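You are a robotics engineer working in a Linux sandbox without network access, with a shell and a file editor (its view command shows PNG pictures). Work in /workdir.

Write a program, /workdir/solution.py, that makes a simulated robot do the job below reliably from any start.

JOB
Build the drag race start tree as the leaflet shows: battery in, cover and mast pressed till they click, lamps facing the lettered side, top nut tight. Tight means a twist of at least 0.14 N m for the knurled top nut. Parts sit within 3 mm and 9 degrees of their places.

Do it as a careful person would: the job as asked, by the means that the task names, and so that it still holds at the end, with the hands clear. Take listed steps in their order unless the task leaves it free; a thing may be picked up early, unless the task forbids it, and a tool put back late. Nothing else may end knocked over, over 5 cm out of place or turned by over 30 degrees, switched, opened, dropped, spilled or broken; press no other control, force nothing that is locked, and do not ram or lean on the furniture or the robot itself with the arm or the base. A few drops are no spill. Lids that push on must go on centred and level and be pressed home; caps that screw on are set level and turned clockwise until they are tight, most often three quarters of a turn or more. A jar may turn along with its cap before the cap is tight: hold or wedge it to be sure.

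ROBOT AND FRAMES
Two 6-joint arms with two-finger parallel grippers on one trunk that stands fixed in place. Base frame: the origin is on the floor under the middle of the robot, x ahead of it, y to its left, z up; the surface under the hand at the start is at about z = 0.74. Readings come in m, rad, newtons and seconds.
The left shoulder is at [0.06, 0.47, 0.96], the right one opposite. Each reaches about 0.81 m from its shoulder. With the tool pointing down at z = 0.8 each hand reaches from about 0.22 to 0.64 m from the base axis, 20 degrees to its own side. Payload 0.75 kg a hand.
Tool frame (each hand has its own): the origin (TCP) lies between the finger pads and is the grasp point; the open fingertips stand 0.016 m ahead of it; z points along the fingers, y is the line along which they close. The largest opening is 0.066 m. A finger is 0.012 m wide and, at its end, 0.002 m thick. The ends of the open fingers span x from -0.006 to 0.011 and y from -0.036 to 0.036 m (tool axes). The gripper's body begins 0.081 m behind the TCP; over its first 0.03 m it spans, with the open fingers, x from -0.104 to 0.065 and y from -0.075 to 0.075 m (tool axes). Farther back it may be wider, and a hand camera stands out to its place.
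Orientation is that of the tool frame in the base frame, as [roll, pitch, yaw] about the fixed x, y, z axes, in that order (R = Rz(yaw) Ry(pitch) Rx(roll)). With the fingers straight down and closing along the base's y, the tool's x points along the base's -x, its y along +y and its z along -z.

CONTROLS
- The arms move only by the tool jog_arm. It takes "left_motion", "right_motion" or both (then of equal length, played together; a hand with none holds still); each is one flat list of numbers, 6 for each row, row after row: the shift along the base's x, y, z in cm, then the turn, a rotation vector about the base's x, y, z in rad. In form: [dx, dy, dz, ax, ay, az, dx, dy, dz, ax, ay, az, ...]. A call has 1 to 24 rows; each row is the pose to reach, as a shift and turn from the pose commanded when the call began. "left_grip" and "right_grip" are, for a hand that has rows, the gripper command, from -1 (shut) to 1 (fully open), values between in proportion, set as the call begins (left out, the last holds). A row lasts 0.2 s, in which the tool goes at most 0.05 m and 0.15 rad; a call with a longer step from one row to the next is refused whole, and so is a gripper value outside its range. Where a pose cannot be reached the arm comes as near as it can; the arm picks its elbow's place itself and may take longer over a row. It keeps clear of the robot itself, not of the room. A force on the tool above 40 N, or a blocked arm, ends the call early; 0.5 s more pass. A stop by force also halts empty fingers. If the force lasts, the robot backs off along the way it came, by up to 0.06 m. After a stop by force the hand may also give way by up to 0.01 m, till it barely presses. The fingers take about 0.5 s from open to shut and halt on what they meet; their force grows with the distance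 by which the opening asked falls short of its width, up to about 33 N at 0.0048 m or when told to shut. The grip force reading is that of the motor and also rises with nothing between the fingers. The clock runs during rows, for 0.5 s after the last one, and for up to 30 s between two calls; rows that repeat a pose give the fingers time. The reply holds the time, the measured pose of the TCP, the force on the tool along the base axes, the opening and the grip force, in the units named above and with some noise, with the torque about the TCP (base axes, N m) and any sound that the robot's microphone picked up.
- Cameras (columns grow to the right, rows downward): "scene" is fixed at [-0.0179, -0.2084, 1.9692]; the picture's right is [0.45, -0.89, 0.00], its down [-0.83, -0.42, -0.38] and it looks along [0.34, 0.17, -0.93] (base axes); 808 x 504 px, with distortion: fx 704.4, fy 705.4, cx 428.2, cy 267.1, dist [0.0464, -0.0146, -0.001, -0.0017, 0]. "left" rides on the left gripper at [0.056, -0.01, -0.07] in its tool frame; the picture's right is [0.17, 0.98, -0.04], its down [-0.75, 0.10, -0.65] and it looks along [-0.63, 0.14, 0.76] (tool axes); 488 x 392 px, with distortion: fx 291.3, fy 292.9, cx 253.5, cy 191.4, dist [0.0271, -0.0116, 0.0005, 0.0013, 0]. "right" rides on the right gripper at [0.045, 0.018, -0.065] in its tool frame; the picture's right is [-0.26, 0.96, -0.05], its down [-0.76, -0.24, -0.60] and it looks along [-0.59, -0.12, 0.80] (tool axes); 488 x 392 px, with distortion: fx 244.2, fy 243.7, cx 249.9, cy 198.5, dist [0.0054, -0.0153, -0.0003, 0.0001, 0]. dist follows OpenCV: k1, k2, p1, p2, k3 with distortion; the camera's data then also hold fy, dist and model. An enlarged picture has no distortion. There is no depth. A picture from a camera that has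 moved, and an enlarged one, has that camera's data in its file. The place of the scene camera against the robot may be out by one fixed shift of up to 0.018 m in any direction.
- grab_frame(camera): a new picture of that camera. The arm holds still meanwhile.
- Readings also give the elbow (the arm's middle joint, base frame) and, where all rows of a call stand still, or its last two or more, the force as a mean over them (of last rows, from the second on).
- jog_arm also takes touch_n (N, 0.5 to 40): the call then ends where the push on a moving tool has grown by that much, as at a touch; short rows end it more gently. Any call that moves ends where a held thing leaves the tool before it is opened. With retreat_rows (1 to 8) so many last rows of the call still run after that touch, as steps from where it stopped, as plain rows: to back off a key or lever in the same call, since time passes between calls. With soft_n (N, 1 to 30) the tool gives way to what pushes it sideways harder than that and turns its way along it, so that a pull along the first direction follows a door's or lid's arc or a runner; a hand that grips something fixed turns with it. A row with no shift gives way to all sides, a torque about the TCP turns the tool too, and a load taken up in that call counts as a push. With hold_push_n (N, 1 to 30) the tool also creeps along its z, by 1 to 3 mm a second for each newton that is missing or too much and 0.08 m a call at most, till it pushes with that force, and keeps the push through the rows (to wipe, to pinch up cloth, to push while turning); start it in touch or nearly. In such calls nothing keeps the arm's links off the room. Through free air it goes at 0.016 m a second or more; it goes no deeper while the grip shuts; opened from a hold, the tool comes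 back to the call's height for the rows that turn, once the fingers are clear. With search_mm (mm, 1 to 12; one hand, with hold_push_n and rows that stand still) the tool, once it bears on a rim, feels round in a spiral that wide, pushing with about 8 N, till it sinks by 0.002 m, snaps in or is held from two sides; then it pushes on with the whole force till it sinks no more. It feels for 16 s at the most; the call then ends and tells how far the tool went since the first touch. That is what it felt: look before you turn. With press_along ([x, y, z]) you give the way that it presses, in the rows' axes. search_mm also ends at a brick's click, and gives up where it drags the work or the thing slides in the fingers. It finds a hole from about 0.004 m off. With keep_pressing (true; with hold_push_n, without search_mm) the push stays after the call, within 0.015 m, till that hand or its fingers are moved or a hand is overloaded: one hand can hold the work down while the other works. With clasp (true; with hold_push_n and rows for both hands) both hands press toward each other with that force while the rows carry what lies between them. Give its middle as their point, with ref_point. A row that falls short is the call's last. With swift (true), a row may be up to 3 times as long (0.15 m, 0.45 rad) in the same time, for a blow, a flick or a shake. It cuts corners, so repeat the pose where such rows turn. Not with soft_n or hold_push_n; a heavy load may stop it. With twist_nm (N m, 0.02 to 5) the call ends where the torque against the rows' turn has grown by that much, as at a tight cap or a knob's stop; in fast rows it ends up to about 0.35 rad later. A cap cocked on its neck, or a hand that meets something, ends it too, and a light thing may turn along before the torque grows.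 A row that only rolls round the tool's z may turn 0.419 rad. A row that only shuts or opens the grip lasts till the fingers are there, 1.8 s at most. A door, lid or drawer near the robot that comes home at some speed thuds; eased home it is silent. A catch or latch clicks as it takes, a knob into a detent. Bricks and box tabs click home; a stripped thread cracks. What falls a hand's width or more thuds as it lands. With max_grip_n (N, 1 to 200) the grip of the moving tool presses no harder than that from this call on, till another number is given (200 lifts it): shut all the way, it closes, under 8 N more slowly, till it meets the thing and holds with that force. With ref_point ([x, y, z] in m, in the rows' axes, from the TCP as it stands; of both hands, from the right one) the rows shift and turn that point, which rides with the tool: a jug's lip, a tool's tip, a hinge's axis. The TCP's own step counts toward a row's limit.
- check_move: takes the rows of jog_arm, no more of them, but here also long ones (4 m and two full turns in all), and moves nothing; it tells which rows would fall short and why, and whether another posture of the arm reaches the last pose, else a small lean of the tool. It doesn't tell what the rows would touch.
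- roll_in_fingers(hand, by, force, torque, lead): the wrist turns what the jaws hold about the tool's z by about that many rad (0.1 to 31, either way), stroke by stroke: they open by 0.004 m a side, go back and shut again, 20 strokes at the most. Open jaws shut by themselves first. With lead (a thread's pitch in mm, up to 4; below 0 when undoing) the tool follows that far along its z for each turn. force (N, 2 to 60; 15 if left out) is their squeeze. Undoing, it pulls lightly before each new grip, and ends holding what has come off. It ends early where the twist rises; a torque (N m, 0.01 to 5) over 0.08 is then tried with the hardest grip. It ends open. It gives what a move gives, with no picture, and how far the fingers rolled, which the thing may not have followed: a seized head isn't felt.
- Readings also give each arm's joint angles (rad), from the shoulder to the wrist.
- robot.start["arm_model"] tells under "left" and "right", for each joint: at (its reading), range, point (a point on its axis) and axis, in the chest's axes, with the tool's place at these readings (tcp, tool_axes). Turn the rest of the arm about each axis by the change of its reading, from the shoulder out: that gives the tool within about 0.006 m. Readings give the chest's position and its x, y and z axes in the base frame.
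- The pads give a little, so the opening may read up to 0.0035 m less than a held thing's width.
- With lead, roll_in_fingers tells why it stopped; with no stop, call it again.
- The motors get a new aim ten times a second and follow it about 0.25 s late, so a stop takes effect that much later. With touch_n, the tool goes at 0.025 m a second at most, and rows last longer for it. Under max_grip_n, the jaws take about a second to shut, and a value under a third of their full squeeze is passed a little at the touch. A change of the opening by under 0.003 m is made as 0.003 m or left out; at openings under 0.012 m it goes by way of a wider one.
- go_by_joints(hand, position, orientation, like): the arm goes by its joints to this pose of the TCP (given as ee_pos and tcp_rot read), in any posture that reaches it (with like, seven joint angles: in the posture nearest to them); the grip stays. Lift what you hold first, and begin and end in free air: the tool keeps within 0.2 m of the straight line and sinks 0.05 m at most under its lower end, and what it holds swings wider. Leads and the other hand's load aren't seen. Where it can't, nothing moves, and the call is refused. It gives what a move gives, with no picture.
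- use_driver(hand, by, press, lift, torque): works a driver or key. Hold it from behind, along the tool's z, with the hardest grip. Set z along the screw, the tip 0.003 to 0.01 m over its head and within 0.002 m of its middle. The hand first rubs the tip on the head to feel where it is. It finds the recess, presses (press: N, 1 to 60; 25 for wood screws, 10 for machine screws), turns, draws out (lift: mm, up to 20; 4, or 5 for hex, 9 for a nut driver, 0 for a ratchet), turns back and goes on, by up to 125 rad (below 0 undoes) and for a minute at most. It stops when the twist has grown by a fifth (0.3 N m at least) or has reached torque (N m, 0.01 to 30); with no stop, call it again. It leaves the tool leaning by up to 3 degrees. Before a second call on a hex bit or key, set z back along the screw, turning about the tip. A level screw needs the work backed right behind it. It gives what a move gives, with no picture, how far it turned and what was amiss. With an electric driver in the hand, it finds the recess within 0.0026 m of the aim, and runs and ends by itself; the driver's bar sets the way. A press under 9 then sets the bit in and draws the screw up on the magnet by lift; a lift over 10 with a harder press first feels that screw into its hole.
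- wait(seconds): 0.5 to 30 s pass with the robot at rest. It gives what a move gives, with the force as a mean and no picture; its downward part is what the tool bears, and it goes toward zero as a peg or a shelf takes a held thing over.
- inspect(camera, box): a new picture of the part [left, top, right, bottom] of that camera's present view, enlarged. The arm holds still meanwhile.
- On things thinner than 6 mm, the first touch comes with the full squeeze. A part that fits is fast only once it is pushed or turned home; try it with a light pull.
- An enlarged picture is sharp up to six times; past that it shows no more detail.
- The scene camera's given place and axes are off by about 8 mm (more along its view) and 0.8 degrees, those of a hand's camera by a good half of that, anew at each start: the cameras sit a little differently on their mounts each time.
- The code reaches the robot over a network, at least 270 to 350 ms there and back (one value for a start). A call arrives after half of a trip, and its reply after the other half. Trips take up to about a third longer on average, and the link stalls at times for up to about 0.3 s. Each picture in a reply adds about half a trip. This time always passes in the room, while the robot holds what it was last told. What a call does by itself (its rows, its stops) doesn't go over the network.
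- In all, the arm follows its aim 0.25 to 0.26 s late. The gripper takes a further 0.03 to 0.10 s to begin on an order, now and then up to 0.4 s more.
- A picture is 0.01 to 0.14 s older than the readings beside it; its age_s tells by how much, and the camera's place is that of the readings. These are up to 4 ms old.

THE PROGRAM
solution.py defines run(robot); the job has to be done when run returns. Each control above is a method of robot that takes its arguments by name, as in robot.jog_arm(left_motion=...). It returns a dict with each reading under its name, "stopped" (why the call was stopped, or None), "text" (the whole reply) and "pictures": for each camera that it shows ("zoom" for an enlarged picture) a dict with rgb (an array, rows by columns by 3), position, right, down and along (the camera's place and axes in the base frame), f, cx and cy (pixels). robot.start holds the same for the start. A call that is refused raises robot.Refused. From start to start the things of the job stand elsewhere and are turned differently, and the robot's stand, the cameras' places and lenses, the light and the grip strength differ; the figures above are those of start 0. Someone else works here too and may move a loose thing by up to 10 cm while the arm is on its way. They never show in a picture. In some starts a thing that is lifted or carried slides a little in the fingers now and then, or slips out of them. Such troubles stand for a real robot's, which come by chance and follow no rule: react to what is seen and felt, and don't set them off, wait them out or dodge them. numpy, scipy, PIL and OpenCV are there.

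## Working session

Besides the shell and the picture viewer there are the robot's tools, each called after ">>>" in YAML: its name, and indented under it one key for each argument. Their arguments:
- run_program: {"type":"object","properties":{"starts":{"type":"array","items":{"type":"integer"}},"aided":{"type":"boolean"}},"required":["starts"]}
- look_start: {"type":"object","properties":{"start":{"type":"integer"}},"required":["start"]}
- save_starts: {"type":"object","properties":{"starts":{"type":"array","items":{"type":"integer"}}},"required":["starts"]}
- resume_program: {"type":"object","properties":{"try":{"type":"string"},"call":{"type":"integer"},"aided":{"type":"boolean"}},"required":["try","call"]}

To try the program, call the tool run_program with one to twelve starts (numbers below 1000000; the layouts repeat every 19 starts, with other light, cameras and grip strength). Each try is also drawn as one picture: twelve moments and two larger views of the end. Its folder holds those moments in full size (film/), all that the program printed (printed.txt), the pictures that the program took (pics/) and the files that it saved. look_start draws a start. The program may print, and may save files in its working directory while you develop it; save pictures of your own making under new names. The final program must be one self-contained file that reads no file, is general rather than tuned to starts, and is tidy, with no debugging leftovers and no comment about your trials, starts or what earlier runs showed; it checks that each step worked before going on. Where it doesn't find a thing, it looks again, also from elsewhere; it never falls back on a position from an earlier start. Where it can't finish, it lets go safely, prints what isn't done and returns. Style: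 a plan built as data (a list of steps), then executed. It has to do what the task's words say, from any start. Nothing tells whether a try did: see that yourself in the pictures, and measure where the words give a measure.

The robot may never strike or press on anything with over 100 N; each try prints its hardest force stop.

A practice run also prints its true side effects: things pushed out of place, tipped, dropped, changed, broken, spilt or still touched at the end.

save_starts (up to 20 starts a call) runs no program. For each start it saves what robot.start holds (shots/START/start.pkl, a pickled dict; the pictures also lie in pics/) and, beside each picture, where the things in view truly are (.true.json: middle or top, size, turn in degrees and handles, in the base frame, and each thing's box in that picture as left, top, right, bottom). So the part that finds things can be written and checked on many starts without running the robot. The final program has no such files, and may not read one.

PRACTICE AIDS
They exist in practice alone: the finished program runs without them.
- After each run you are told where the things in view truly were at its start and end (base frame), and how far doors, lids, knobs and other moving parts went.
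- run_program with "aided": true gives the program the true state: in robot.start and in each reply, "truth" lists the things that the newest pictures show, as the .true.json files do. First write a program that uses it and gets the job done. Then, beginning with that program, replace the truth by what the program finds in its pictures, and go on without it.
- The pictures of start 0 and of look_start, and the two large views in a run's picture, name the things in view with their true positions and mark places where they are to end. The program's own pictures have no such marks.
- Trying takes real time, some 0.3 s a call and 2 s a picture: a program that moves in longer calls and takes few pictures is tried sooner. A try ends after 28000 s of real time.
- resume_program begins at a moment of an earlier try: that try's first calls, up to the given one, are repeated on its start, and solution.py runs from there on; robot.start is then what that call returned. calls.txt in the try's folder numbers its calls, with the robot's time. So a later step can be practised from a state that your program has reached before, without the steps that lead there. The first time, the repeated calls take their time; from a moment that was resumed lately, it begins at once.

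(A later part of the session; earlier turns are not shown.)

```bash
cd /workdir && cat src/g_plan.py
```

```text
# ---------------------------------------------------------------- choosing grasps, places and paths

HOVER = 45 * MM                 # the hand looks, and lifts to, this far over a grasp
LEAD_IN = 14 * MM               # a part is lined up this far over the place where it goes in
CARRY_COST = 3.0                # of carrying a thing once more, as against an awkward grasp
LEAFLET_LEAN = np.radians(22)


@dataclass
class Move:
    """One way to take a part from where it lies to a goal. Grasp and hold are the tool in the part's frame."""
    arm: Arm
    part: Part
    grasp: np.ndarray
    hold: np.ndarray
    width: float
    opening: float
    goal: np.ndarray
    cost: float


def cheapest(moves):
    return min((move for move in moves if move is not None), key=lambda move: move.cost, default=None)


@lru_cache(maxsize=None)
def grasps(kind, scale):
    """Arrays of grasps, of the same grasps with the fingers square to the part, of widths and of costs."""
    rows = []
    for way, width, point, most, cost in kind.grips:
        for pitch, lean, flip in product(np.radians(np.arange(-most, most + 1, 15)), (0, -0.2, 0.2), (0, np.pi)):
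            hold = frame(about_z(way - QUARTER + flip) @ DOWN @ turn((0, pitch, 0)), np.array(point) * MM * scale)
            rows.append((hold @ frame(turn((lean, 0, 0))) @ shift(*-TIP), hold @ shift(*-TIP),
                         width * MM * scale, cost + 20 * abs(lean)))
    return tuple(map(np.array, zip(*rows)))


def hover_height(part):
    return 2 * HOVER if part.kind is MAST else HOVER


def part_spheres(part, pose):
    """Small spheres that fill a part's boxes."""
    points = [list(product(*(np.linspace(a + 2 * MM, b - 2 * MM, 2 + int((b - a) / 0.02)) for a, b in box.T)))
              for box in part.boxes]
    points = apply(pose, np.vstack(points))
    return np.c_[points, np.full(len(points), 2 * MM)]


class Obstacles:
    """Boxes, each given by a pose and its two corners in that pose's frame."""

    def __init__(self, boxes):
        self.into = np.array([inverse(pose @ shift(*np.mean(corners, 0))) for pose, corners in boxes])
        self.halves = np.array([np.ptp(corners, axis=0) / 2 for _, corners in boxes])

    def distance(self, points):
        local = (points @ self.into[:, :3, :3].reshape(-1, 3).T).reshape(points.shape[:-1] + (-1, 3))
        beyond = np.abs(local + self.into[:, :3, 3]) - self.halves
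        return (norm(np.maximum(beyond, 0)) + np.minimum(beyond.max(-1), 0)).min(-1)

    def room(self, arm, q, spheres):
        """For each posture, the gap that is left round the forearm and the spheres that ride with the tool."""
        elbows, wrists, tools = arm.calibration.links(q)
        centres = spheres[:, :3] @ np.swapaxes(tools[:, :3, :3], 1, 2) + tools[:, None, :3, 3]
        return np.minimum((self.distance(centres) - spheres[:, 3]).min(1),
                          self.distance(np.linspace(elbows, wrists, 8)).min(0) - 50 * MM)


class Planner:
    """Decides which arm takes a part, how, where it may be set down, and the way there."""

    def __init__(self, bench):
        self.bench = bench
        self.site = None       # where the base is to be moved

    @property
    def base_pose(self):
        return self.bench.base.pose if self.site is None else self.site

    def boxes(self, part, ahead=False):
        """The other things: as they lie now, or as they will when it is the part's turn."""
        parts, boxes = self.bench.parts, []
        for other in parts:
            built = ahead and other is not self.bench.block and parts.index(other) < parts.index(part)
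            pose = self.base_pose @ other.seat if built else other.pose
            if other is not part and pose is not None:
                boxes += [(pose, box) for box in other.boxes]
        return boxes

    def obstacles(self, part, ahead=False):
        """The other things, the table, the leaflet behind the mat, what stands beside it, and the robot's chest."""
        low, high = self.bench.low, self.bench.high
        return Obstacles(self.boxes(part, ahead) + [
            (np.eye(4), ((-1, -1, -1), (1, 1, 0))),
            (frame(turn((0, LEAFLET_LEAN, 0)), (high[0] + 0.01, 0, 0)), ((0, -1, 0), (0.2, 1, 0.31))),
            (np.eye(4), ((0, -1, 0), (1, min(low[1], high[1] - 0.54) - 0.06, 0.095))),
            (self.bench.stand, ((-0.2, -0.35, 0), (0.18, 0.35, 0.85)))])

    def inset(self, points):
        """How far inside the mat's edge points lie."""
        return np.minimum(points[..., :2] - self.bench.low, self.bench.high - points[..., :2]).min(-1)

    def strain(self, arm, tools):
        """How awkward tool poses are for the arm and for its camera; infinite out of reach."""
        q = arm.calibration.joints(tools)
        tilt = np.arccos(np.clip(-tools[..., 2, 2], -1, 1))
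        fine = ((q > arm.chain.limits[:, 0] + 0.12) & (q < arm.chain.limits[:, 1] - 0.12)).all(-1)
        fine &= (q[..., 2] > 0.42) & (q[..., 4] > 0.3) & (np.abs(q[..., 3]) < 1.5) & (tilt < 0.9)
        off_mat = np.clip(-self.inset(tools[..., :3, 3] - 0.08 * tools[..., :3, 0]) / 0.05, 0, 1)
        cost = 2 * tilt + 5 * tilt ** 2 + 1.5 * np.maximum(0.9 - q[..., 2], 0) + 0.1 * np.abs(q[..., 5]) + 0.5 * off_mat
        return np.where(fine, cost, np.inf)

    def transfer(self, arm, part, start, goals, worth, around, fitting=False):
        """The cheapest move to one of the goals, each with its own added cost, among the obstacles round either end."""
        picks, holds, widths, costs = grasps(part.kind, part.scale)
        above = np.array([shift(z=rise) for rise in (0, hover_height(part))])
        over = np.array([shift(z=rise) for rise in (part.release, part.entry + LEAD_IN)]) if fitting else above
        if fitting:
            steepest = {NUT: 0.1, MAST: 0.9}.get(part.kind, 0.3)
            costs = np.where((holds[:, 2, 2] < -np.cos(steepest)) & (costs < CARRY_COST), costs, np.inf)
        costs = costs + self.strain(arm, above[:, None] @ start @ picks).max(0)
        best = None
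        for k in np.argsort(costs):
            if costs[k] + worth.min() >= (np.inf if best is None else best.cost):
                break
            totals = costs[k] + worth + self.strain(arm, over[:, None] @ goals @ holds[k]).max(0)
            for spare in (14 * MM, 8 * MM):
                opening = min(widths[k] + spare, FULL_WIDTH)
                spheres = hand_spheres(opening)
                room = around[0].room(arm, arm.calibration.joints(above @ start @ picks[k]), spheres).min()
                for g in np.argsort(totals)[:8 if room > MM and opening > widths[k] + 3 * MM else 0]:
                    if totals[g] >= (np.inf if best is None else best.cost):
                        break
                    there = around[1].room(arm, arm.calibration.joints(over @ goals[g] @ holds[k]), spheres).min()
                    cost = totals[g] + 4 * MM / room + 8 * MM / (opening - widths[k])
                    if there > 0 and (best is None or cost < best.cost):
                        best = Move(arm, part, picks[k], holds[k], widths[k], opening, goals[g], cost)
        return best

    def fitting(self, part, start=None, around=None):
        """The best move that takes the part straight to its seat."""
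        goals = self.base_pose @ part.seat @ part.twins
        around = around or self.obstacles(part, ahead=True)
        return cheapest(self.transfer(arm, part, part.pose if start is None else start, goals, np.zeros(len(goals)),
                                      (around, around), fitting=True) for arm in self.bench.arms)

    def spots(self, merit_of, count):
        """The best places on the mat by some merit, a little apart from each other."""
        spots = np.array(list(product(*map(np.arange, self.bench.low, self.bench.high, (0.01, 0.01)), (0.01,))))
        spots = spots[np.argsort(-merit_of(spots))]
        for _ in range(count):
            yield spots[0, :2]
            spots = spots[norm(spots - spots[0]) > 0.03]

    def ferrying(self, part):
        """The best move to a free spot from which the part can be fitted; one that lies upside down gets half way."""
        now, ahead = self.obstacles(part), self.obstacles(part, ahead=True)
        things = Obstacles(self.boxes(part) + self.boxes(part, ahead=True))
        socket = apply(self.base_pose, self.bench.mast.seat[:3, 3])
        builder = min(self.bench.arms, key=lambda arm: norm(arm.shoulder - socket))
        half_way = part.pose[2, 2] < -0.3
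        moves = []
        for arm in self.bench.arms:
            if self.strain(arm, part.pose @ grasps(part.kind, part.scale)[0]).min() == np.inf:
                continue

            def merit_of(spots):
                own, other = (norm((spots - one.shoulder)[:, :2]) for one in (arm, builder))
                return (np.minimum(things.distance(spots), 0.06) + np.minimum(self.inset(spots), 0.055)
                        + 0.3 * np.minimum(norm(spots - socket), 0.12) - 0.02 * norm(spots - part.place)
                        - 0.2 * np.maximum(own - 0.55, 0) - np.maximum(own - 0.66, 0) - np.maximum(other - 0.55, 0))

            goals, worth = [], []
            for spot, yaw in product(self.spots(merit_of, 8), np.arange(0, part.kind.period - 0.001, np.pi / 6)):
                goal = part.lying(about_z(yaw) @ turn((-QUARTER * half_way, 0, 0)), spot)
                room = things.distance(part_spheres(part, goal)[:, :3]).min()
                onward = None if half_way or room < 10 * MM else self.fitting(part, goal, ahead)
                if onward or (half_way and room >= 10 * MM):
                    goals.append(goal)
                    worth.append(20 * MM / room + (onward.cost if onward else 0))
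            if goals:
                moves.append(self.transfer(arm, part, part.pose, np.array(goals), np.array(worth), (now, now)))
        return cheapest(moves)

    def shut_in(self, part):
        """Whether the growing tree will keep both hands from taking the part where it lies."""
        around = (self.obstacles(part, ahead=True),) * 2
        return not any(self.transfer(arm, part, part.pose, part.pose[None], np.zeros(1), around) for arm in self.bench.arms)

    def in_the_way(self):
        """The loose parts that lie where the base is to be moved."""
        site = Obstacles([(self.base_pose, self.bench.base.boxes[0])])
        return [part for part in self.bench.standing(*self.bench.tree())
                if self.site is not None and site.distance(part_spheres(part, part.pose)[:, :3]).min() < 12 * MM]

    def _work_left(self):
        """The cost of fitting all loose parts with the base at its site."""
        total, blocked = 0.0, self.in_the_way()
        for part in self.bench.standing(self.bench.block, *self.bench.tree()):
            around = self.obstacles(part, ahead=True)
            direct = None if part in blocked else self.fitting(part, None, around)
            costs = [direct.cost if direct else np.inf]
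            if part.kind is not MAST and costs[0] > CARRY_COST:
                nearby = self.fitting(part, shift(z=part.release) @ self.base_pose @ part.seat, around)
                costs.append(nearby.cost + CARRY_COST if nearby else np.inf)
            total += min(costs)
            if total == np.inf:
                break
        return total

    def moving_base(self, *but):
        base = self.bench.base
        poses = [part.pose for part in but]
        for part in but:
            part.pose = None
        around = self.obstacles(base)
        for part, pose in zip(but, poses):
            part.pose = pose
        return cheapest(self.transfer(arm, base, base.pose, self.site[None], np.zeros(1), (around, around))
                        for arm in self.bench.arms)

    def choose_site(self):
        """Set the site to the place on the mat where the tree is easiest to build; None if the base may stay."""
        bench, base = self.bench, self.bench.base
        self.site = None
        best = self._work_left() - CARRY_COST, None
        loose = bench.standing(bench.block, *bench.tree())
        builder = min(bench.arms, key=lambda arm: norm(arm.shoulder - bench.mast.place))
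        carrier = min(bench.arms, key=lambda arm: max(norm(arm.shoulder - base.place), 0.7) + (arm is not builder) * MM)

        def merit_of(spots):
            own, other = (norm((spots - arm.shoulder)[:, :2]) for arm in (builder, carrier))
            return (np.minimum(self.inset(spots), 0.08) - np.maximum(own - 0.53, 0) - np.maximum(other - 0.66, 0)
                    + np.minimum(norm((spots - bench.mast.place)[:, :2]), 0.1) - 0.02 * norm(spots - base.place))

        sites = np.array([upright((*spot, 0), yaw_of(base.pose) + yaw) @ shift(-bench.mast.seat[0, 3])
                          for spot, yaw in product(self.spots(merit_of, 30), np.arange(12) * np.pi / 6)])
        points = np.array([part_spheres(base, site)[:, :3] for site in sites])
        rough = 60 * np.maximum(0.02 - self.inset(points).min(1), 0) + 0.2 * np.abs(gap(base.pose, sites)[:, 5])
        for part in bench.standing(*bench.tree()):
            room = Obstacles([(part.pose, box) for box in part.boxes]).distance(points).min(1)
            rough += np.clip((0.02 - room) / 0.008, 0, 1) * (1 if part in loose else 50)
        for self.site in sites[np.argsort(rough)[:24]]:
            move = self.moving_base(*self.in_the_way())
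            if move is not None:
                best = min(best, (move.cost + self._work_left(), self.site), key=lambda entry: entry[0])
        self.site = best[1]

    def lookouts(self, arm):
        """Poses from which the hand's camera looks over the mat."""
        low, high = self.bench.low + 0.06, self.bench.high - 0.1
        near = np.clip(arm.shoulder[:2], low, high)
        for spot, swing, height in ((near, 0, 0.25), ((high[0], near[1]), 0.3, 0.22), ((low + high) / 2, -0.7, 0.23)):
            way = spot - arm.shoulder[:2]
            spot = arm.shoulder[:2] + unit(way) * np.clip(norm(way), 0.3, 0.5)
            way = (low + high) / 2 + (0.05, 0) - spot
            yield frame(about_z(np.arctan2(way[1], way[0]) - swing * np.sign(arm.chain.shoulder[1])) @ DOWN, (*spot, height))

    def viewpoint(self, arm, tool):
        """A pose near the tool's from which the camera sees, past the held part, the place where that goes in."""
        part = self.bench.held
        mouth, around = self.bench.mouth(part), self.obstacles(part)
        in_hand = finger_solids(arm.width) + part.shape.placed(arm.load)
        spheres = np.vstack([hand_spheres(arm.width), part_spheres(part, arm.load)])
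        ways = np.array(list(product((0, -12, -24, -36, -48), (0, -15, 15)))) * MM @ unit(tool[:2, :2].T)
        poses = np.array([shift(*way) @ tool for way in ways])
        seen = np.array([mouth.seen((pose @ arm.mount)[:3, 3], self.bench.base.pose, in_hand.placed(pose, 1.08).solids)[:, 9].sum()
                         for pose in poses])
        q = arm.calibration.joints(poses)
        seen[(q[:, 2] < 0.3) | (around.room(arm, q, spheres) < 4 * MM)] = 0
        return poses[np.argmax(seen / (seen.max() + 1) - 6 * norm(ways))]

    def path(self, arm, goal):
        """Joint readings that lead over everything in the way: high with an empty hand, else as low as is safe."""
        held = self.bench.held
        spheres = hand_spheres(arm.width if held else FULL_WIDTH)
        if held:
            spheres = np.vstack([spheres, part_spheres(held, arm.load)])
        around, ends = self.obstacles(held), np.array([arm.pose, goal])

        def raised(pose, height):
            pose = shift(z=max(height - pose[2, 3], 0)) @ pose
            wrist = pose[:3, 3] - arm.chain.hand * pose[:3, 2] - arm.shoulder
            return shift(*-unit(wrist[:2]) * max(norm(wrist[:2]) - np.sqrt(0.597 ** 2 - wrist[2] ** 2), 0)) @ pose

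        best = -np.inf, None
        levels = np.arange(0.06 if held else 0.22, 0.36, 0.04)
        for heights in sorted(product(levels, levels), key=sum):
            first, last = map(raised, ends, heights)
            rise = arm.line(first, 0.02)
            path = np.vstack([rise, arm.arc(rise[-1], arm.calibration.joints(last)), arm.line(goal, 0.02, last)])
            dense = np.linspace(path[:-1], path[1:], 2, endpoint=False).reshape(-1, 6)
            away = norm(arm.calibration.tool(dense)[:, None, :3, 3] - ends[:, :3, 3])
            wanted = around.room(arm, arm.calibration.joints(ends), spheres) - 3 * MM + 0.1 * away
            spare = (around.room(arm, dense, spheres) - np.minimum(wanted.min(1), 15 * MM)).min()
            best = max(best, (spare, path), key=lambda entry: entry[0])
            if spare >= 0:
                break
        return best[1]
```

```bash
cd /workdir && cat src/h_build.py src/i_run.py dev/hooks.py dev/build.sh dev/e1.py dev/tr
```

```text
# ---------------------------------------------------------------- the work

class Builder:
    """Carries out the steps. Each can be begun anew after a Trouble, from whatever state that left."""

    def __init__(self, robot, parts):
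        self.link = Link(robot)
        self.arms = [Arm(self.link, name) for name in ("left", "right")]
        self.bench = Bench(self.link, self.arms, parts)
        self.planner = Planner(self.bench)
        self.arm = None        # the arm that is out over the mat
        self.move = None       # the move that is under way

    # ---- getting about and looking

    @staticmethod
    def parked(arm):
        side = np.sign(arm.chain.shoulder[1])
        return arm.chain.joints(frame(about_z(1.4 * side) @ DOWN, (0.1, 0.75 * side, 1.03)))

    def use(self, arm):
        """Only one arm at a time is out over the mat."""
        if self.arm not in (None, arm):
            self.travel(self.arm.calibration.tool(self.parked(self.arm)))
        self.arm = arm

    def travel(self, goal, width=None):
        self.arm.follow(self.planner.path(self.arm, goal), width)

    def look_round(self, arm):
        """Look over the mat with a hand's camera, till the arm is calibrated and nothing is missing."""
        bench = self.bench
        for pose in self.planner.lookouts(arm):
            if len(arm.calibration.samples) < 3 or bench.missing():
                self.use(arm)
                self.travel(pose)
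                view = bench.look(arm)
                if bench.missing():
                    bench.find(bench.overview([view]), bench.missing(), any_face=self.move is not None)

    def search(self):
        if self.bench.held is None:
            self.use(None)
        self.bench.review(self.bench.overview())
        for arm in self.arms if self.bench.held is None else [self.arm]:
            self.look_round(arm)

    def close_look(self, *points):
        return [self.bench.look(self.arm), self.arm.picture(np.vstack(points))]

    def locate(self, part, views):
        if not self.bench.refit(self.arm, part, views):
            self.bench.forget(part)
            raise Trouble(f"the {part.name} is not where it was")

    # ---- taking and setting down

    def pick(self, move):
        arm, part, planned = move.arm, move.part, move.part.pose
        self.move = move
        self.use(arm)
        self.travel(shift(z=hover_height(part)) @ planned @ move.grasp, move.opening)
        self.locate(part, [self.bench.look(arm)])
        if part.pose is None or norm(gap(planned, part.pose) / (0.008, 0.008, 0.008, 0.2, 0.2, 0.2)) > 1:
            raise Trouble(f"the {part.name} lies otherwise than it seemed")
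        tool = part.pose @ move.grasp
        arm.glide(shift(z=22 * MM) @ tool)
        arm.home_in(apply(tool, TIP) + 13 * MM * UP, within=1.2 * MM)
        arm.home_in(apply(tool, TIP), within=0.8 * MM)
        arm.grip(0, rows=3)
        if not -4 * MM < arm.width - move.width < 3 * MM:
            raise Trouble(f"the fingers did not close on the {part.name}")
        arm.load = shift(*apply(inverse(arm.pose), apply(tool, TIP)) * (1, 0, 1) - TIP) @ inverse(move.hold)
        self.bench.held = part
        arm.slide(30 * MM * UP, step=4 * MM)

    def let_go(self, pose):
        """Open the fingers on a part that has come to lie at this pose, and draw the hand off upward."""
        arm, part = self.arm, self.move.part
        arm.press(0)
        arm.grip(self.move.opening, rows=2)
        self.bench.held, part.pose = None, pose
        self.draw_off()

    def draw_off(self):
        arm, part = self.arm, self.move.part
        rise = max(hover_height(part), part.entry - part.release if part.seated else 0)
        arm.slide(15 * MM * UP, step=3 * MM)
        arm.glide(shift(z=rise - 15 * MM) @ arm.pose)

    def carry(self, move):
        """Take a part to another place on the mat."""
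        arm, part = move.arm, move.part
        if self.bench.held is not part:
            self.pick(move)
        self.travel(shift(z=HOVER) @ move.goal @ inverse(arm.load))
        self.bench.refit_held(arm, [self.bench.look(arm)])
        arm.glide(shift(z=8 * MM) @ move.goal @ inverse(arm.load))
        arm.slide((move.goal[2, 3] - (arm.pose @ arm.load)[2, 3] - 4 * MM) * UP)
        self.let_go(move.goal)
        self.locate(part, [self.bench.look(arm)])

    def ferry(self, part):
        move = self.planner.ferrying(part)
        if move is None:
            raise Trouble(f"no way was found to bring the {part.name} within reach")
        self.carry(move)

    def fetch(self, part):
        """Take the part in a grasp with which it can be fitted."""
        for _ in range(3):
            if self.bench.held is part:
                return
            move = self.planner.fitting(part)
            if move is not None:
                self.twin = inverse(self.bench.base.pose) @ move.goal
                return self.pick(move)
            self.ferry(part)
        raise Trouble(f"the {part.name} cannot be grasped")

    # ---- putting parts in

    def over_seat(self, height):
        return shift(z=height) @ self.bench.base.pose @ self.twin

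    @property
    def height(self):
        """Of the held part over its seat."""
        return (self.arm.pose @ self.arm.load)[2, 3] - self.over_seat(0)[2, 3]

    def line_up(self, part):
        """Measure the held part and the tree in the same pictures, and bring the one right over the other."""
        arm, bench = self.arm, self.bench
        self.travel(self.planner.viewpoint(arm, self.over_seat(part.entry + LEAD_IN) @ inverse(arm.load)))
        views = self.close_look(apply(arm.pose @ arm.load, np.minimum(part.corners, 0.04)),
                                apply(bench.base.pose, bench.mouth(part).rows[:, :3]))
        bench.refit_held(arm, views)
        self.locate(bench.base, views)
        bench.refit_mouth(arm, part, views)
        arm.glide(self.over_seat(part.entry + LEAD_IN - 3 * MM) @ inverse(arm.load), 4 * MM)
        arm.home_in(self.over_seat(part.entry + 2 * MM)[:3, 3], arm.load[:3, 3])

    def insert(self, part):
        """Take the part and lower it into its place."""
        self.fetch(part)
        arm, depth = self.arm, min(part.entry, 20 * MM)
        self.line_up(part)
        foot = arm.load[:3, 3]
        for goal in np.linspace(part.entry, part.entry - depth, 2 + int(depth / (8 * MM)))[1:]:
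            arm.slide((goal - self.height - 3 * MM) * UP, point=foot)
            for radius in (1.0 * MM, 2.0 * MM, 3.0 * MM):
                if self.height > goal + 2 * MM:
                    arm.slide(*circle(radius, 0, 8), (radius, 0, 0), (0, 0, 0), point=foot)
            if self.height > goal + 2 * MM:
                arm.press(0)
                arm.slide((part.entry + LEAD_IN - self.height) * UP, point=foot)
                raise Trouble(f"the {part.name} did not go in")
        if self.height > part.release + 2 * MM:
            arm.slide((part.release - self.height - 2 * MM) * UP, point=foot, step=5 * MM)

    def check_seat(self, part):
        seat = self.bench.base.pose @ part.seat
        self.let_go(seat)
        views = self.close_look(apply(seat, part.corners))
        self.locate(self.bench.base, views)
        error = self.bench.seat_error(self.arm, part, views)
        part.seated = True

    def recover(self, part):
        """Set right what a Trouble may have left, and find what the next try needs."""
        bench = self.bench
        if bench.held is not None and self.arm.width < self.move.width - 6 * MM:
            bench.held.pose, bench.held = None, None
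        if self.move is not None and bench.held is None and self.arm is not None and self.arm.reading("grip_force") > 10:
            self.arm.grip(self.move.opening, rows=2)
        if part is not None and (part in bench.missing() or bench.base.pose is None):
            self.search()
            if part in bench.missing() or bench.base.pose is None:
                raise Trouble("not found")

    # ---- the steps

    def survey(self, _):
        if self.arm is None:
            for arm in self.arms:
                arm.follow(arm.arc(arm.q, self.parked(arm)))
            self.bench.find(self.bench.find_mat(), self.bench.parts)
        for arm in self.arms:
            self.look_round(arm)

    def make_room(self, _):
        """Bring the base within easy reach, and take aside what the tree would shut in."""
        planner = self.planner
        planner.choose_site()
        if planner.site is not None:
            for part in planner.in_the_way():
                self.ferry(part)
            move = planner.moving_base()
            planner.site = None
            self.carry(move)
        for part in self.bench.standing(self.bench.base, self.bench.block, self.bench.mast):
            if planner.shut_in(part):
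                self.ferry(part)

    def lay_in(self, part):
        self.insert(part)
        part.seated = True
        self.check_seat(part)

    def click_in(self, part):
        clicks = self.link.clicks
        self.insert(part)
        q = self.arm.q
        for force in (10, 18, 25, 31):
            if self.link.clicks == clicks:
                self.arm.press(force, q=q)
        part.seated = True
        self.check_seat(part)

    def screw_on(self, part):
        self.fetch(part)
        self.line_up(part)

# ---------------------------------------------------------------- the plan

LAMPS = ("red", "green", "amber", "amber", "amber", "white")     # from the foot of the mast up
TREE_TOP = PLATE_TOP + MAST_TOP
TRIES = 6


@dataclass
class Step:
    task: str
    action: Callable
    part: Part = None


def make_plan():
    return [
        Step("find the parts", Builder.survey),
        Step("bring the base within reach", Builder.make_room),
        Step("lay the battery in its bay", Builder.lay_in, Part("battery", BATTERY, "blue", (BAY_X, 0, PLATE_TOP), BAY_TOP)),
        Step("press the cover on till it clicks", Builder.click_in, Part("cover", COVER, None, (BAY_X, 0, PLATE_TOP), BAY_TOP)),
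        Step("press the mast in till it clicks", Builder.click_in, Part("mast", MAST, None, (SOCKET_X, 0, PLATE_TOP), SOCKET_TOP)),
        *(Step(f"slide on lamp pod {level + 1} ({tint})", Builder.lay_in,
               Part(f"{tint} pod", POD, tint, (SOCKET_X, 0, SOCKET_TOP + level * POD_HEIGHT), TREE_TOP))
          for level, tint in enumerate(LAMPS)),
        Step("screw the top nut tight", Builder.screw_on,
             Part("nut", NUT, "amber", (SOCKET_X, 0, SOCKET_TOP + len(LAMPS) * POD_HEIGHT), TREE_TOP)),
    ]


def carry_out(builder, step):
    for _ in range(TRIES):
        try:
            builder.recover(step.part)
            step.action(builder, step.part)
            return True
        except Trouble as trouble:
            print(f"{step.task}: {trouble}")
    return False


def run(robot):
    plan = make_plan()
    builder = Builder(robot, [step.part for step in plan if step.part])
    for index, step in enumerate(plan):
        if not carry_out(builder, step):
            print("Not done: " + "; ".join(step.task for step in plan[index:]))
            break

# ---------------- dev hooks (not in the final program)
import pickle as _pk, time as _time, os as _os, traceback as _tb, copy as _copy
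np.set_printoptions(precision=2,suppress=True,linewidth=170)
_R=[None]; _B=[None]; _ST={}; _OUT=[None]; _print=print; _SUM=[]
RESUME=globals().get('RESUME')
def _state():
    b=_B[0]; P=b.bench.parts
    def enc(v):
        if isinstance(v,Part): return ('@part',P.index(v))
        if isinstance(v,Arm): return ('@arm',b.arms.index(v))
        if isinstance(v,Move): return ('@move',{k:enc(x) for k,x in v.__dict__.items()})
        if isinstance(v,Kind): return ('@kind',[p.kind for p in P].index(v))
        if isinstance(v,list): return [enc(x) for x in v]
        if isinstance(v,tuple): return tuple(enc(x) for x in v)
        return v.copy() if isinstance(v,np.ndarray) and v.size<700 else v
    return [{k:enc(v) for k,v in o.__dict__.items() if not isinstance(v,(Link,Bench,Planner,Chain,Calibration,Shape,_Rec)) and k not in('start','readings','twins','corners','boxes')} for o in _objs(b)]
def _objs(b): return [b,b.link,b.bench,b.planner,*b.arms,*[a.calibration for a in b.arms],*b.bench.parts]
def _restore(b,st):
    P=list(b.bench.parts); A=list(b.arms)
    def dec(v):
        if isinstance(v,tuple) and len(v)==2 and isinstance(v[0],str) and v[0][:1]=='@':
            return P[v[1]] if v[0]=='@part' else A[v[1]] if v[0]=='@arm' else P[v[1]].kind if v[0]=='@kind' else Move(**{k:dec(x) for k,x in v[1].items()})
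        if isinstance(v,list): return [dec(x) for x in v]
        if isinstance(v,tuple): return tuple(dec(x) for x in v)
        return v
    for o,d in zip(_objs(b),st): o.__dict__.update({k:dec(v) for k,v in d.items()})
    for p in P: p.resize(p.scale)
class _Rec:
    def __init__(s,robot):
        s.robot=robot; s.log=[]; s.start=robot.start; s.Refused=robot.Refused; s.n0=0; s.add('start',{},robot.start); s.truth=[]
    def add(s,name,kw,r):
        q={k:v for k,v in r.items() if k!='pictures'}
        q['pictures']={c:{k:v for k,v in p.items() if k!='rgb'} for c,p in r.get('pictures',{}).items()}
        s.log.append((name,kw,q))
    def __getattr__(s,name):
        def f(**kw):
            if _B[0] and hasattr(_B[0],'move'): _ST.setdefault(N(),_state())
            r=getattr(s.robot,name)(**kw); s.add(name,kw,r)
            if name=='inspect' and r.get('truth'): s.truth=r['truth']
            if name!='inspect':
                ex=[l for l in r['text'].split('\n') if not l.startswith(('time:','left_','right_','chest ','left joints allow','right joints allow'))]
                if ex or r['stopped']: say(f'   !{name}:',r['stopped'],'|',' / '.join(ex)[:400])
            return r
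        return f
def N(): return len(_R[0].log)-1+_R[0].n0
def say(*a): _print(f'[{N()}]',*a,file=_OUT[0],flush=True)
def print(*a): say('PRINT',*a); _print(f'[{N()}]',*a)
def mmr(g): return np.round(np.r_[g[:3]*1000,np.degrees(g[3:])],1)
def draw(view,items,name):
    im=view.rgb[:,:,::-1].copy()
    for (sh,pose,bl),col in zip(items,((255,0,255),(255,255,0),(0,255,0))):
        pts=apply(pose,sh.seen(view.eye,pose,bl)[:,:3]); pts=pts[view.shows(pts)]
        for p in view.project(pts): cv2.circle(im,tuple(np.round(p*16).astype(int).tolist()),11,col,-1,cv2.LINE_AA,4)
    cv2.imwrite(f'dbg_{N():04d}_{name}.jpg',im,[cv2.IMWRITE_JPEG_QUALITY,90])
def _wrap(cls,name,after=None,before=None):
    if not hasattr(cls,name): return
    old=getattr(cls,name)
    def f(self,*a,**k):
        c=before(self,*a,**k) if before else None
        r=old(self,*a,**k)
        if after: after(self,r,c,*a,**k)
        return r
    setattr(cls,name,f)
_fit=fit; _F=[]
def fit(*a,**k):
    r=_fit(*a,**k); _F.append((r,a[0],a[1])); del _F[:-12]; return r
def _fs(): return ' '.join('%.2f/%d'%(r.share,r.count) for r,_,_ in _F)
def _dr(name):
    if _F:
        r,S,sh=max(_F,key=lambda e:e[0].share); draw(S[-1][0],[(sh,r.pose,S[-1][1])],name.replace(' ','_'))
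def _pre(x): _F.clear(); return x
def _desc(m): return None if m is None else '%s %s w%d tilt%d%s cost%.1f'%(m.part.name,m.arm.name,m.width*1000/m.part.scale,round(np.degrees(np.pi-tilt_of(m.grasp))),'L' if (m.grasp!=m.hold).any() else '',m.cost)
_wrap(Calibration,'learn',before=lambda s,q,t:say('    learn',mmr(gap(s.tool(q),t)),'unc %.1f'%(s.uncertainty(q)*1000)))
_wrap(Bench,'refit',lambda s,r,c,arm,p,*a,**k:(say('  refit',p.name,r,_fs(),mmr(gap(c,p.pose)) if p.pose is not None else None),_dr('refit_'+p.name)),lambda s,arm,p,*a,**k:_pre(p.pose))
_wrap(Bench,'refit_held',lambda s,r,c,arm,*a:(say('  held',s.held.name,_fs(),mmr(gap(c,arm.load))),_dr('held')),lambda s,arm,*a:_pre(arm.load))
_wrap(Bench,'refit_mouth',lambda s,r,c,*a:(say('  mouth',_fs(),mmr(gap(c,s.base.pose))[:3]),_dr('mouth')),lambda s,*a:_pre(s.base.pose))
_wrap(Bench,'seat_error',lambda s,r,c,arm,p,*a:(say('  SEAT',p.name,_fs(),None if r is None else mmr(r)),_dr('seat')),lambda s,*a:_pre(0))
_wrap(Bench,'calibrate_camera',lambda s,r,c,arm:say('  mount',arm.name,_fs(),mmr(gap(c,arm.mount))),lambda s,arm:_pre(arm.mount))
_wrap(Bench,'_candidates',lambda s,r,c,v,p,*a:say('  cand',p.name,' '.join('%.2f/%d'%(x.share,x.count) for x in r)))
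_wrap(Bench,'find',lambda s,r,c,v,*a,**k:(say('find: missing',[p.name for p in s.missing()],'scale %.3f'%s.base.scale),draw(v,[(sum((p.shape.placed(p.pose) for p in s.standing()),Shape()),np.eye(4),())],'find')))
_wrap(Builder,'pick',lambda s,r,c,m:say('picked w %.1f'%(m.arm.width*1000)),lambda s,m:say('PICK',_desc(m)))
_wrap(Builder,'carry',before=lambda s,m:say('CARRY',m.part.name,mmr(gap(m.part.pose,m.goal))))
_wrap(Builder,'search',before=lambda s,*a:say('SEARCH'))
_IN=[0]
def _hb(s,*a,**k): _IN[0]=1; _F.clear(); return N()
def _ha(s,r,c,goal,point=TIP,*a,**k): _IN[0]=0; say('  home_in',N()-c,'calls',mmr(gap(goal@shift(*point),s.pose@shift(*point))))
_wrap(Arm,'home_in',_ha,_hb)
def _sl(s,r,c,*a,**k):
    b=_B[0]
    if not _IN[0] and b.bench.held is not None and hasattr(b,'twin') and b.bench.base.pose is not None:
        g=gap(b.over_seat(0),s.pose@s.load)
        if norm(g[:2])<0.02: say('    ',c,mmr(g),'F',s.reading('ft_force'),'w %.1f'%(s.width*1000))
_wrap(Arm,'lower',_sl,lambda s,*a,**k:'lower')
_wrap(Arm,'press',_sl,lambda s,f,*a,**k:'WIGGLE' if a else 'press %d'%-f[2])
_wrap(Builder,'__init__',before=lambda s,*a:_B.__setitem__(0,s))
_co=carry_out
def carry_out(b,step):
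    say('=====',step.task,'t=%.0f'%b.link.readings['time']); _ST[N()]=_state(); return _co(b,step)
_run=run
def run(robot):
    _OUT[0]=open('trace.txt','w'); _R[0]=R=_Rec(robot); t0=_time.time()
    try:
        if RESUME:
            d,R.n0=RESUME; R.start=_pk.load(open(f'/workdir/runs/{d}/start.pkl','rb')); plan=make_plan()
            b=Builder(R,[s.part for s in plan if s.part]); _restore(b,_pk.load(open(f'/workdir/runs/{d}/states.pkl','rb'))[R.n0])
            L=_pk.load(open(f'/workdir/runs/{d}/log.pkl','rb')); b.link.readings=robot.start if 'left_ee_pos' in robot.start else [r for _,_,r in L[:R.n0+1] if 'left_ee_pos' in r][-1]
            experiment(b,plan)
        else: _run(R)
    except Exception: say(_tb.format_exc()); raise
    finally:
        print('END real %.0f s cpu %.0f s'%(_time.time()-t0,_time.process_time()),'pics',sum(n=='inspect' for n,_,_ in R.log))
        _pk.dump(R.log,open('log.pkl','wb')); _pk.dump(_ST,open('states.pkl','wb')); _pk.dump(R.start,open('start.pkl','wb'))
#!/bin/bash
# build.sh [extra files...] : concatenate sources, extras, and dev hooks
cd /workdir; cat src/[a-y]_*.py "$@" dev/hooks.py > solution.py; python3 -c "import ast;ast.parse(open('solution.py').read())"
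RESUME=('012_start1',97)
def experiment(b,plan):
    arm=b.arm; bench=b.bench; part=bench.held
    for k in range(8):
        arm.glide(b.over_seat(0.03)@inverse(arm.load),4*MM)
        arm.glide(shift(*circle(0.02,0,8)[k])@b.over_seat(0.03)@inverse(arm.load),4*MM)
        v=[bench.look(arm)]; bench.refit_held(arm,v); b.locate(bench.base,v)
        T=b.over_seat(0.021)@inverse(arm.load)
        arm.glide(shift(z=0.005)@T); arm.home_in(T,arm.load[:3,3])
        arm.lower(b.height-0.0065)
        v=[bench.look(arm)]; b.locate(bench.base,v); say('TRUE',mmr(gap(b.over_seat(0),arm.pose@arm.load)))
        arm.lower(b.height-0.0015)
        if b.link.clicks: break
#!/bin/bash
# tr [run dir] : compact trace
d=${1:-$(ls -dt /workdir/runs/* | head -1)}; [ -d "$d" ] || d=/workdir/runs/$d; sed 's/  */ /g; s/\[ /[/g; s/ \]/]/g' $d/trace.txt
```

```bash
cd /workdir && ls runs | tail -8; ls runs/012_start1 | head -80; dev/tr 012_start1 | tail -30
```

```text
007_start10
008_start1
009_start1
010_start10
012_start1
013_start1
014_start1
015_start1
calls.txt
dbg_0015_find.jpg
dbg_0046_refit_battery.jpg
dbg_0059_held.jpg
dbg_0059_mouth.jpg
dbg_0059_refit_base.jpg
dbg_0077_refit_base.jpg
dbg_0077_seat.jpg
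dbg_0080_refit_cover.jpg
dbg_0092_held.jpg
dbg_0092_mouth.jpg
dbg_0092_refit_base.jpg
dbg_0106_held.jpg
dbg_0106_mouth.jpg
dbg_0106_refit_base.jpg
dbg_0120_held.jpg
dbg_0120_mouth.jpg
dbg_0120_refit_base.jpg
dbg_0135_held.jpg
dbg_0135_mouth.jpg
dbg_0135_refit_base.jpg
dbg_0150_held.jpg
dbg_0150_mouth.jpg
dbg_0150_refit_base.jpg
dbg_0171_refit_base.jpg
dbg_0171_seat.jpg
dbg_0175_refit_mast.jpg
dbg_0189_held.jpg
dbg_0189_mouth.jpg
dbg_0189_refit_base.jpg
dbg_0214_refit_base.jpg
dbg_0214_seat.jpg
dbg_0216_refit_red_pod.jpg
dbg_0229_held.jpg
dbg_0229_mouth.jpg
dbg_0229_refit_base.jpg
dbg_0252_refit_base.jpg
dbg_0252_seat.jpg
dbg_0257_refit_green_pod.jpg
dbg_0269_held.jpg
dbg_0269_mouth.jpg
dbg_0269_refit_base.jpg
dbg_0286_refit_base.jpg
dbg_0286_seat.jpg
dbg_0289_refit_amber_pod.jpg
dbg_0304_held.jpg
dbg_0304_mouth.jpg
dbg_0304_refit_base.jpg
dbg_0319_refit_base.jpg
dbg_0319_seat.jpg
dbg_0321_refit_amber_pod.jpg
dbg_0332_held.jpg
dbg_0332_mouth.jpg
dbg_0332_refit_base.jpg
dbg_0355_refit_base.jpg
dbg_0355_seat.jpg
dbg_0358_refit_amber_pod.jpg
dbg_0370_held.jpg
dbg_0370_mouth.jpg
dbg_0370_refit_base.jpg
dbg_0392_refit_base.jpg
dbg_0392_seat.jpg
dbg_0397_refit_white_pod.jpg
dbg_0410_held.jpg
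dbg_0410_mouth.jpg
dbg_0410_refit_base.jpg
dbg_0430_held.jpg
dbg_0430_mouth.jpg
dbg_0430_refit_base.jpg
dbg_0448_held.jpg
dbg_0448_mouth.jpg
dbg_0448_refit_base.jpg
dbg_0466_refit_base.jpg
dbg_0466_seat.jpg
dbg_0469_refit_nut.jpg
dbg_0484_held.jpg
dbg_0484_mouth.jpg
dbg_0484_refit_base.jpg
film
film.png
[445] PRINT slide on lamp pod 6 (white): the white pod did not go in
[447] learn [-0.7 0.1 0.1 0. -0. 0.1] unc 0.4
[448] held white pod 0.91/532 [-0. 0. -0. -0.1 -0. 0.]
[448] refit base True 0.69/942 [-0.4 -0.2 -0. 0. 0. 0.3]
[448] mouth 0.68/160 [0.1 -0. -0.]
[453] home_in 4 calls [-0.04 -0.28 -0.28]
[454] slide [0.1 0.4 24.4 0.2 -0.6 -0.1] F [0.5 -0.6 3.6] w 21.1
[455] slide [1. 1.2 18.7 0.3 -0.7 -0.] F [0.2 0.2 5.2] w 21.1
[456] slide [0.6 0.3 16.9 -0.1 -0.2 -0.1] F [0.5 -0.3 10.3] w 21.1
[457] WIGGLE [1.3 0.8 17.3 -0.3 0. -0.] F [7.3 3. 2.4] w 21.1
[458] WIGGLE [0.5 0.2 16.9 -0.5 0.2 0.1] F [4.7 1.2 -0.8] w 21.1
[459] WIGGLE [-0.5 -0. 14.8 -0.6 0.5 0.1] F [10.5 5.6 0.6] w 21.1
[460] slide [-0.6 -0. -0.6 0.2 -0.4 0.1] F [0.2 0.1 6.] w 21.1
[461] press 0 [-0.6 -0. -0.6 0.2 -0.4 0.1] F [-2. -1.1 -0.8] w 21.1
[465] learn [1.1 0.1 -0.2 0.1 -0. 0.] unc 0.4
[466] refit base True 0.62/1575 [0.3 0.3 -0. 0. 0. 0.4]
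[466] SEAT white pod 0.92/653 0.91/653 [-0.3 -0.3 -1.2 -0.1 0.5 -0.1]
[466] ===== screw the top nut tight t=978
[466] PICK nut right w26 tilt0 cost1.1
[469] learn [-0.2 -0.3 0.3 -0. 0.1 -0.] unc 0.4
[469] refit nut True 0.96/51 [-0.1 0.1 0. 0. -0. 4.5]
[472] home_in 2 calls [1.15 0.1 0.5]
[479] home_in 7 calls [-1.19 0.06 2.13]
[481] picked w 25.5
[483] learn [1.5 0.1 -0. 0.1 0.2 0.1] unc 0.4
[484] held nut 0.91/90 [-0.4 -0.3 1.1 0.4 -2.2 0.]
[484] refit base True 0.54/1078 [0.2 0.1 -0. -0. 0. 0.2]
[484] mouth 0.82/619 [0.1 0. -0.]
[488] home_in 3 calls [-0.08 -0.26 -0.94]
[488] PRINT END real 1033 s cpu 55 s pics 81
```

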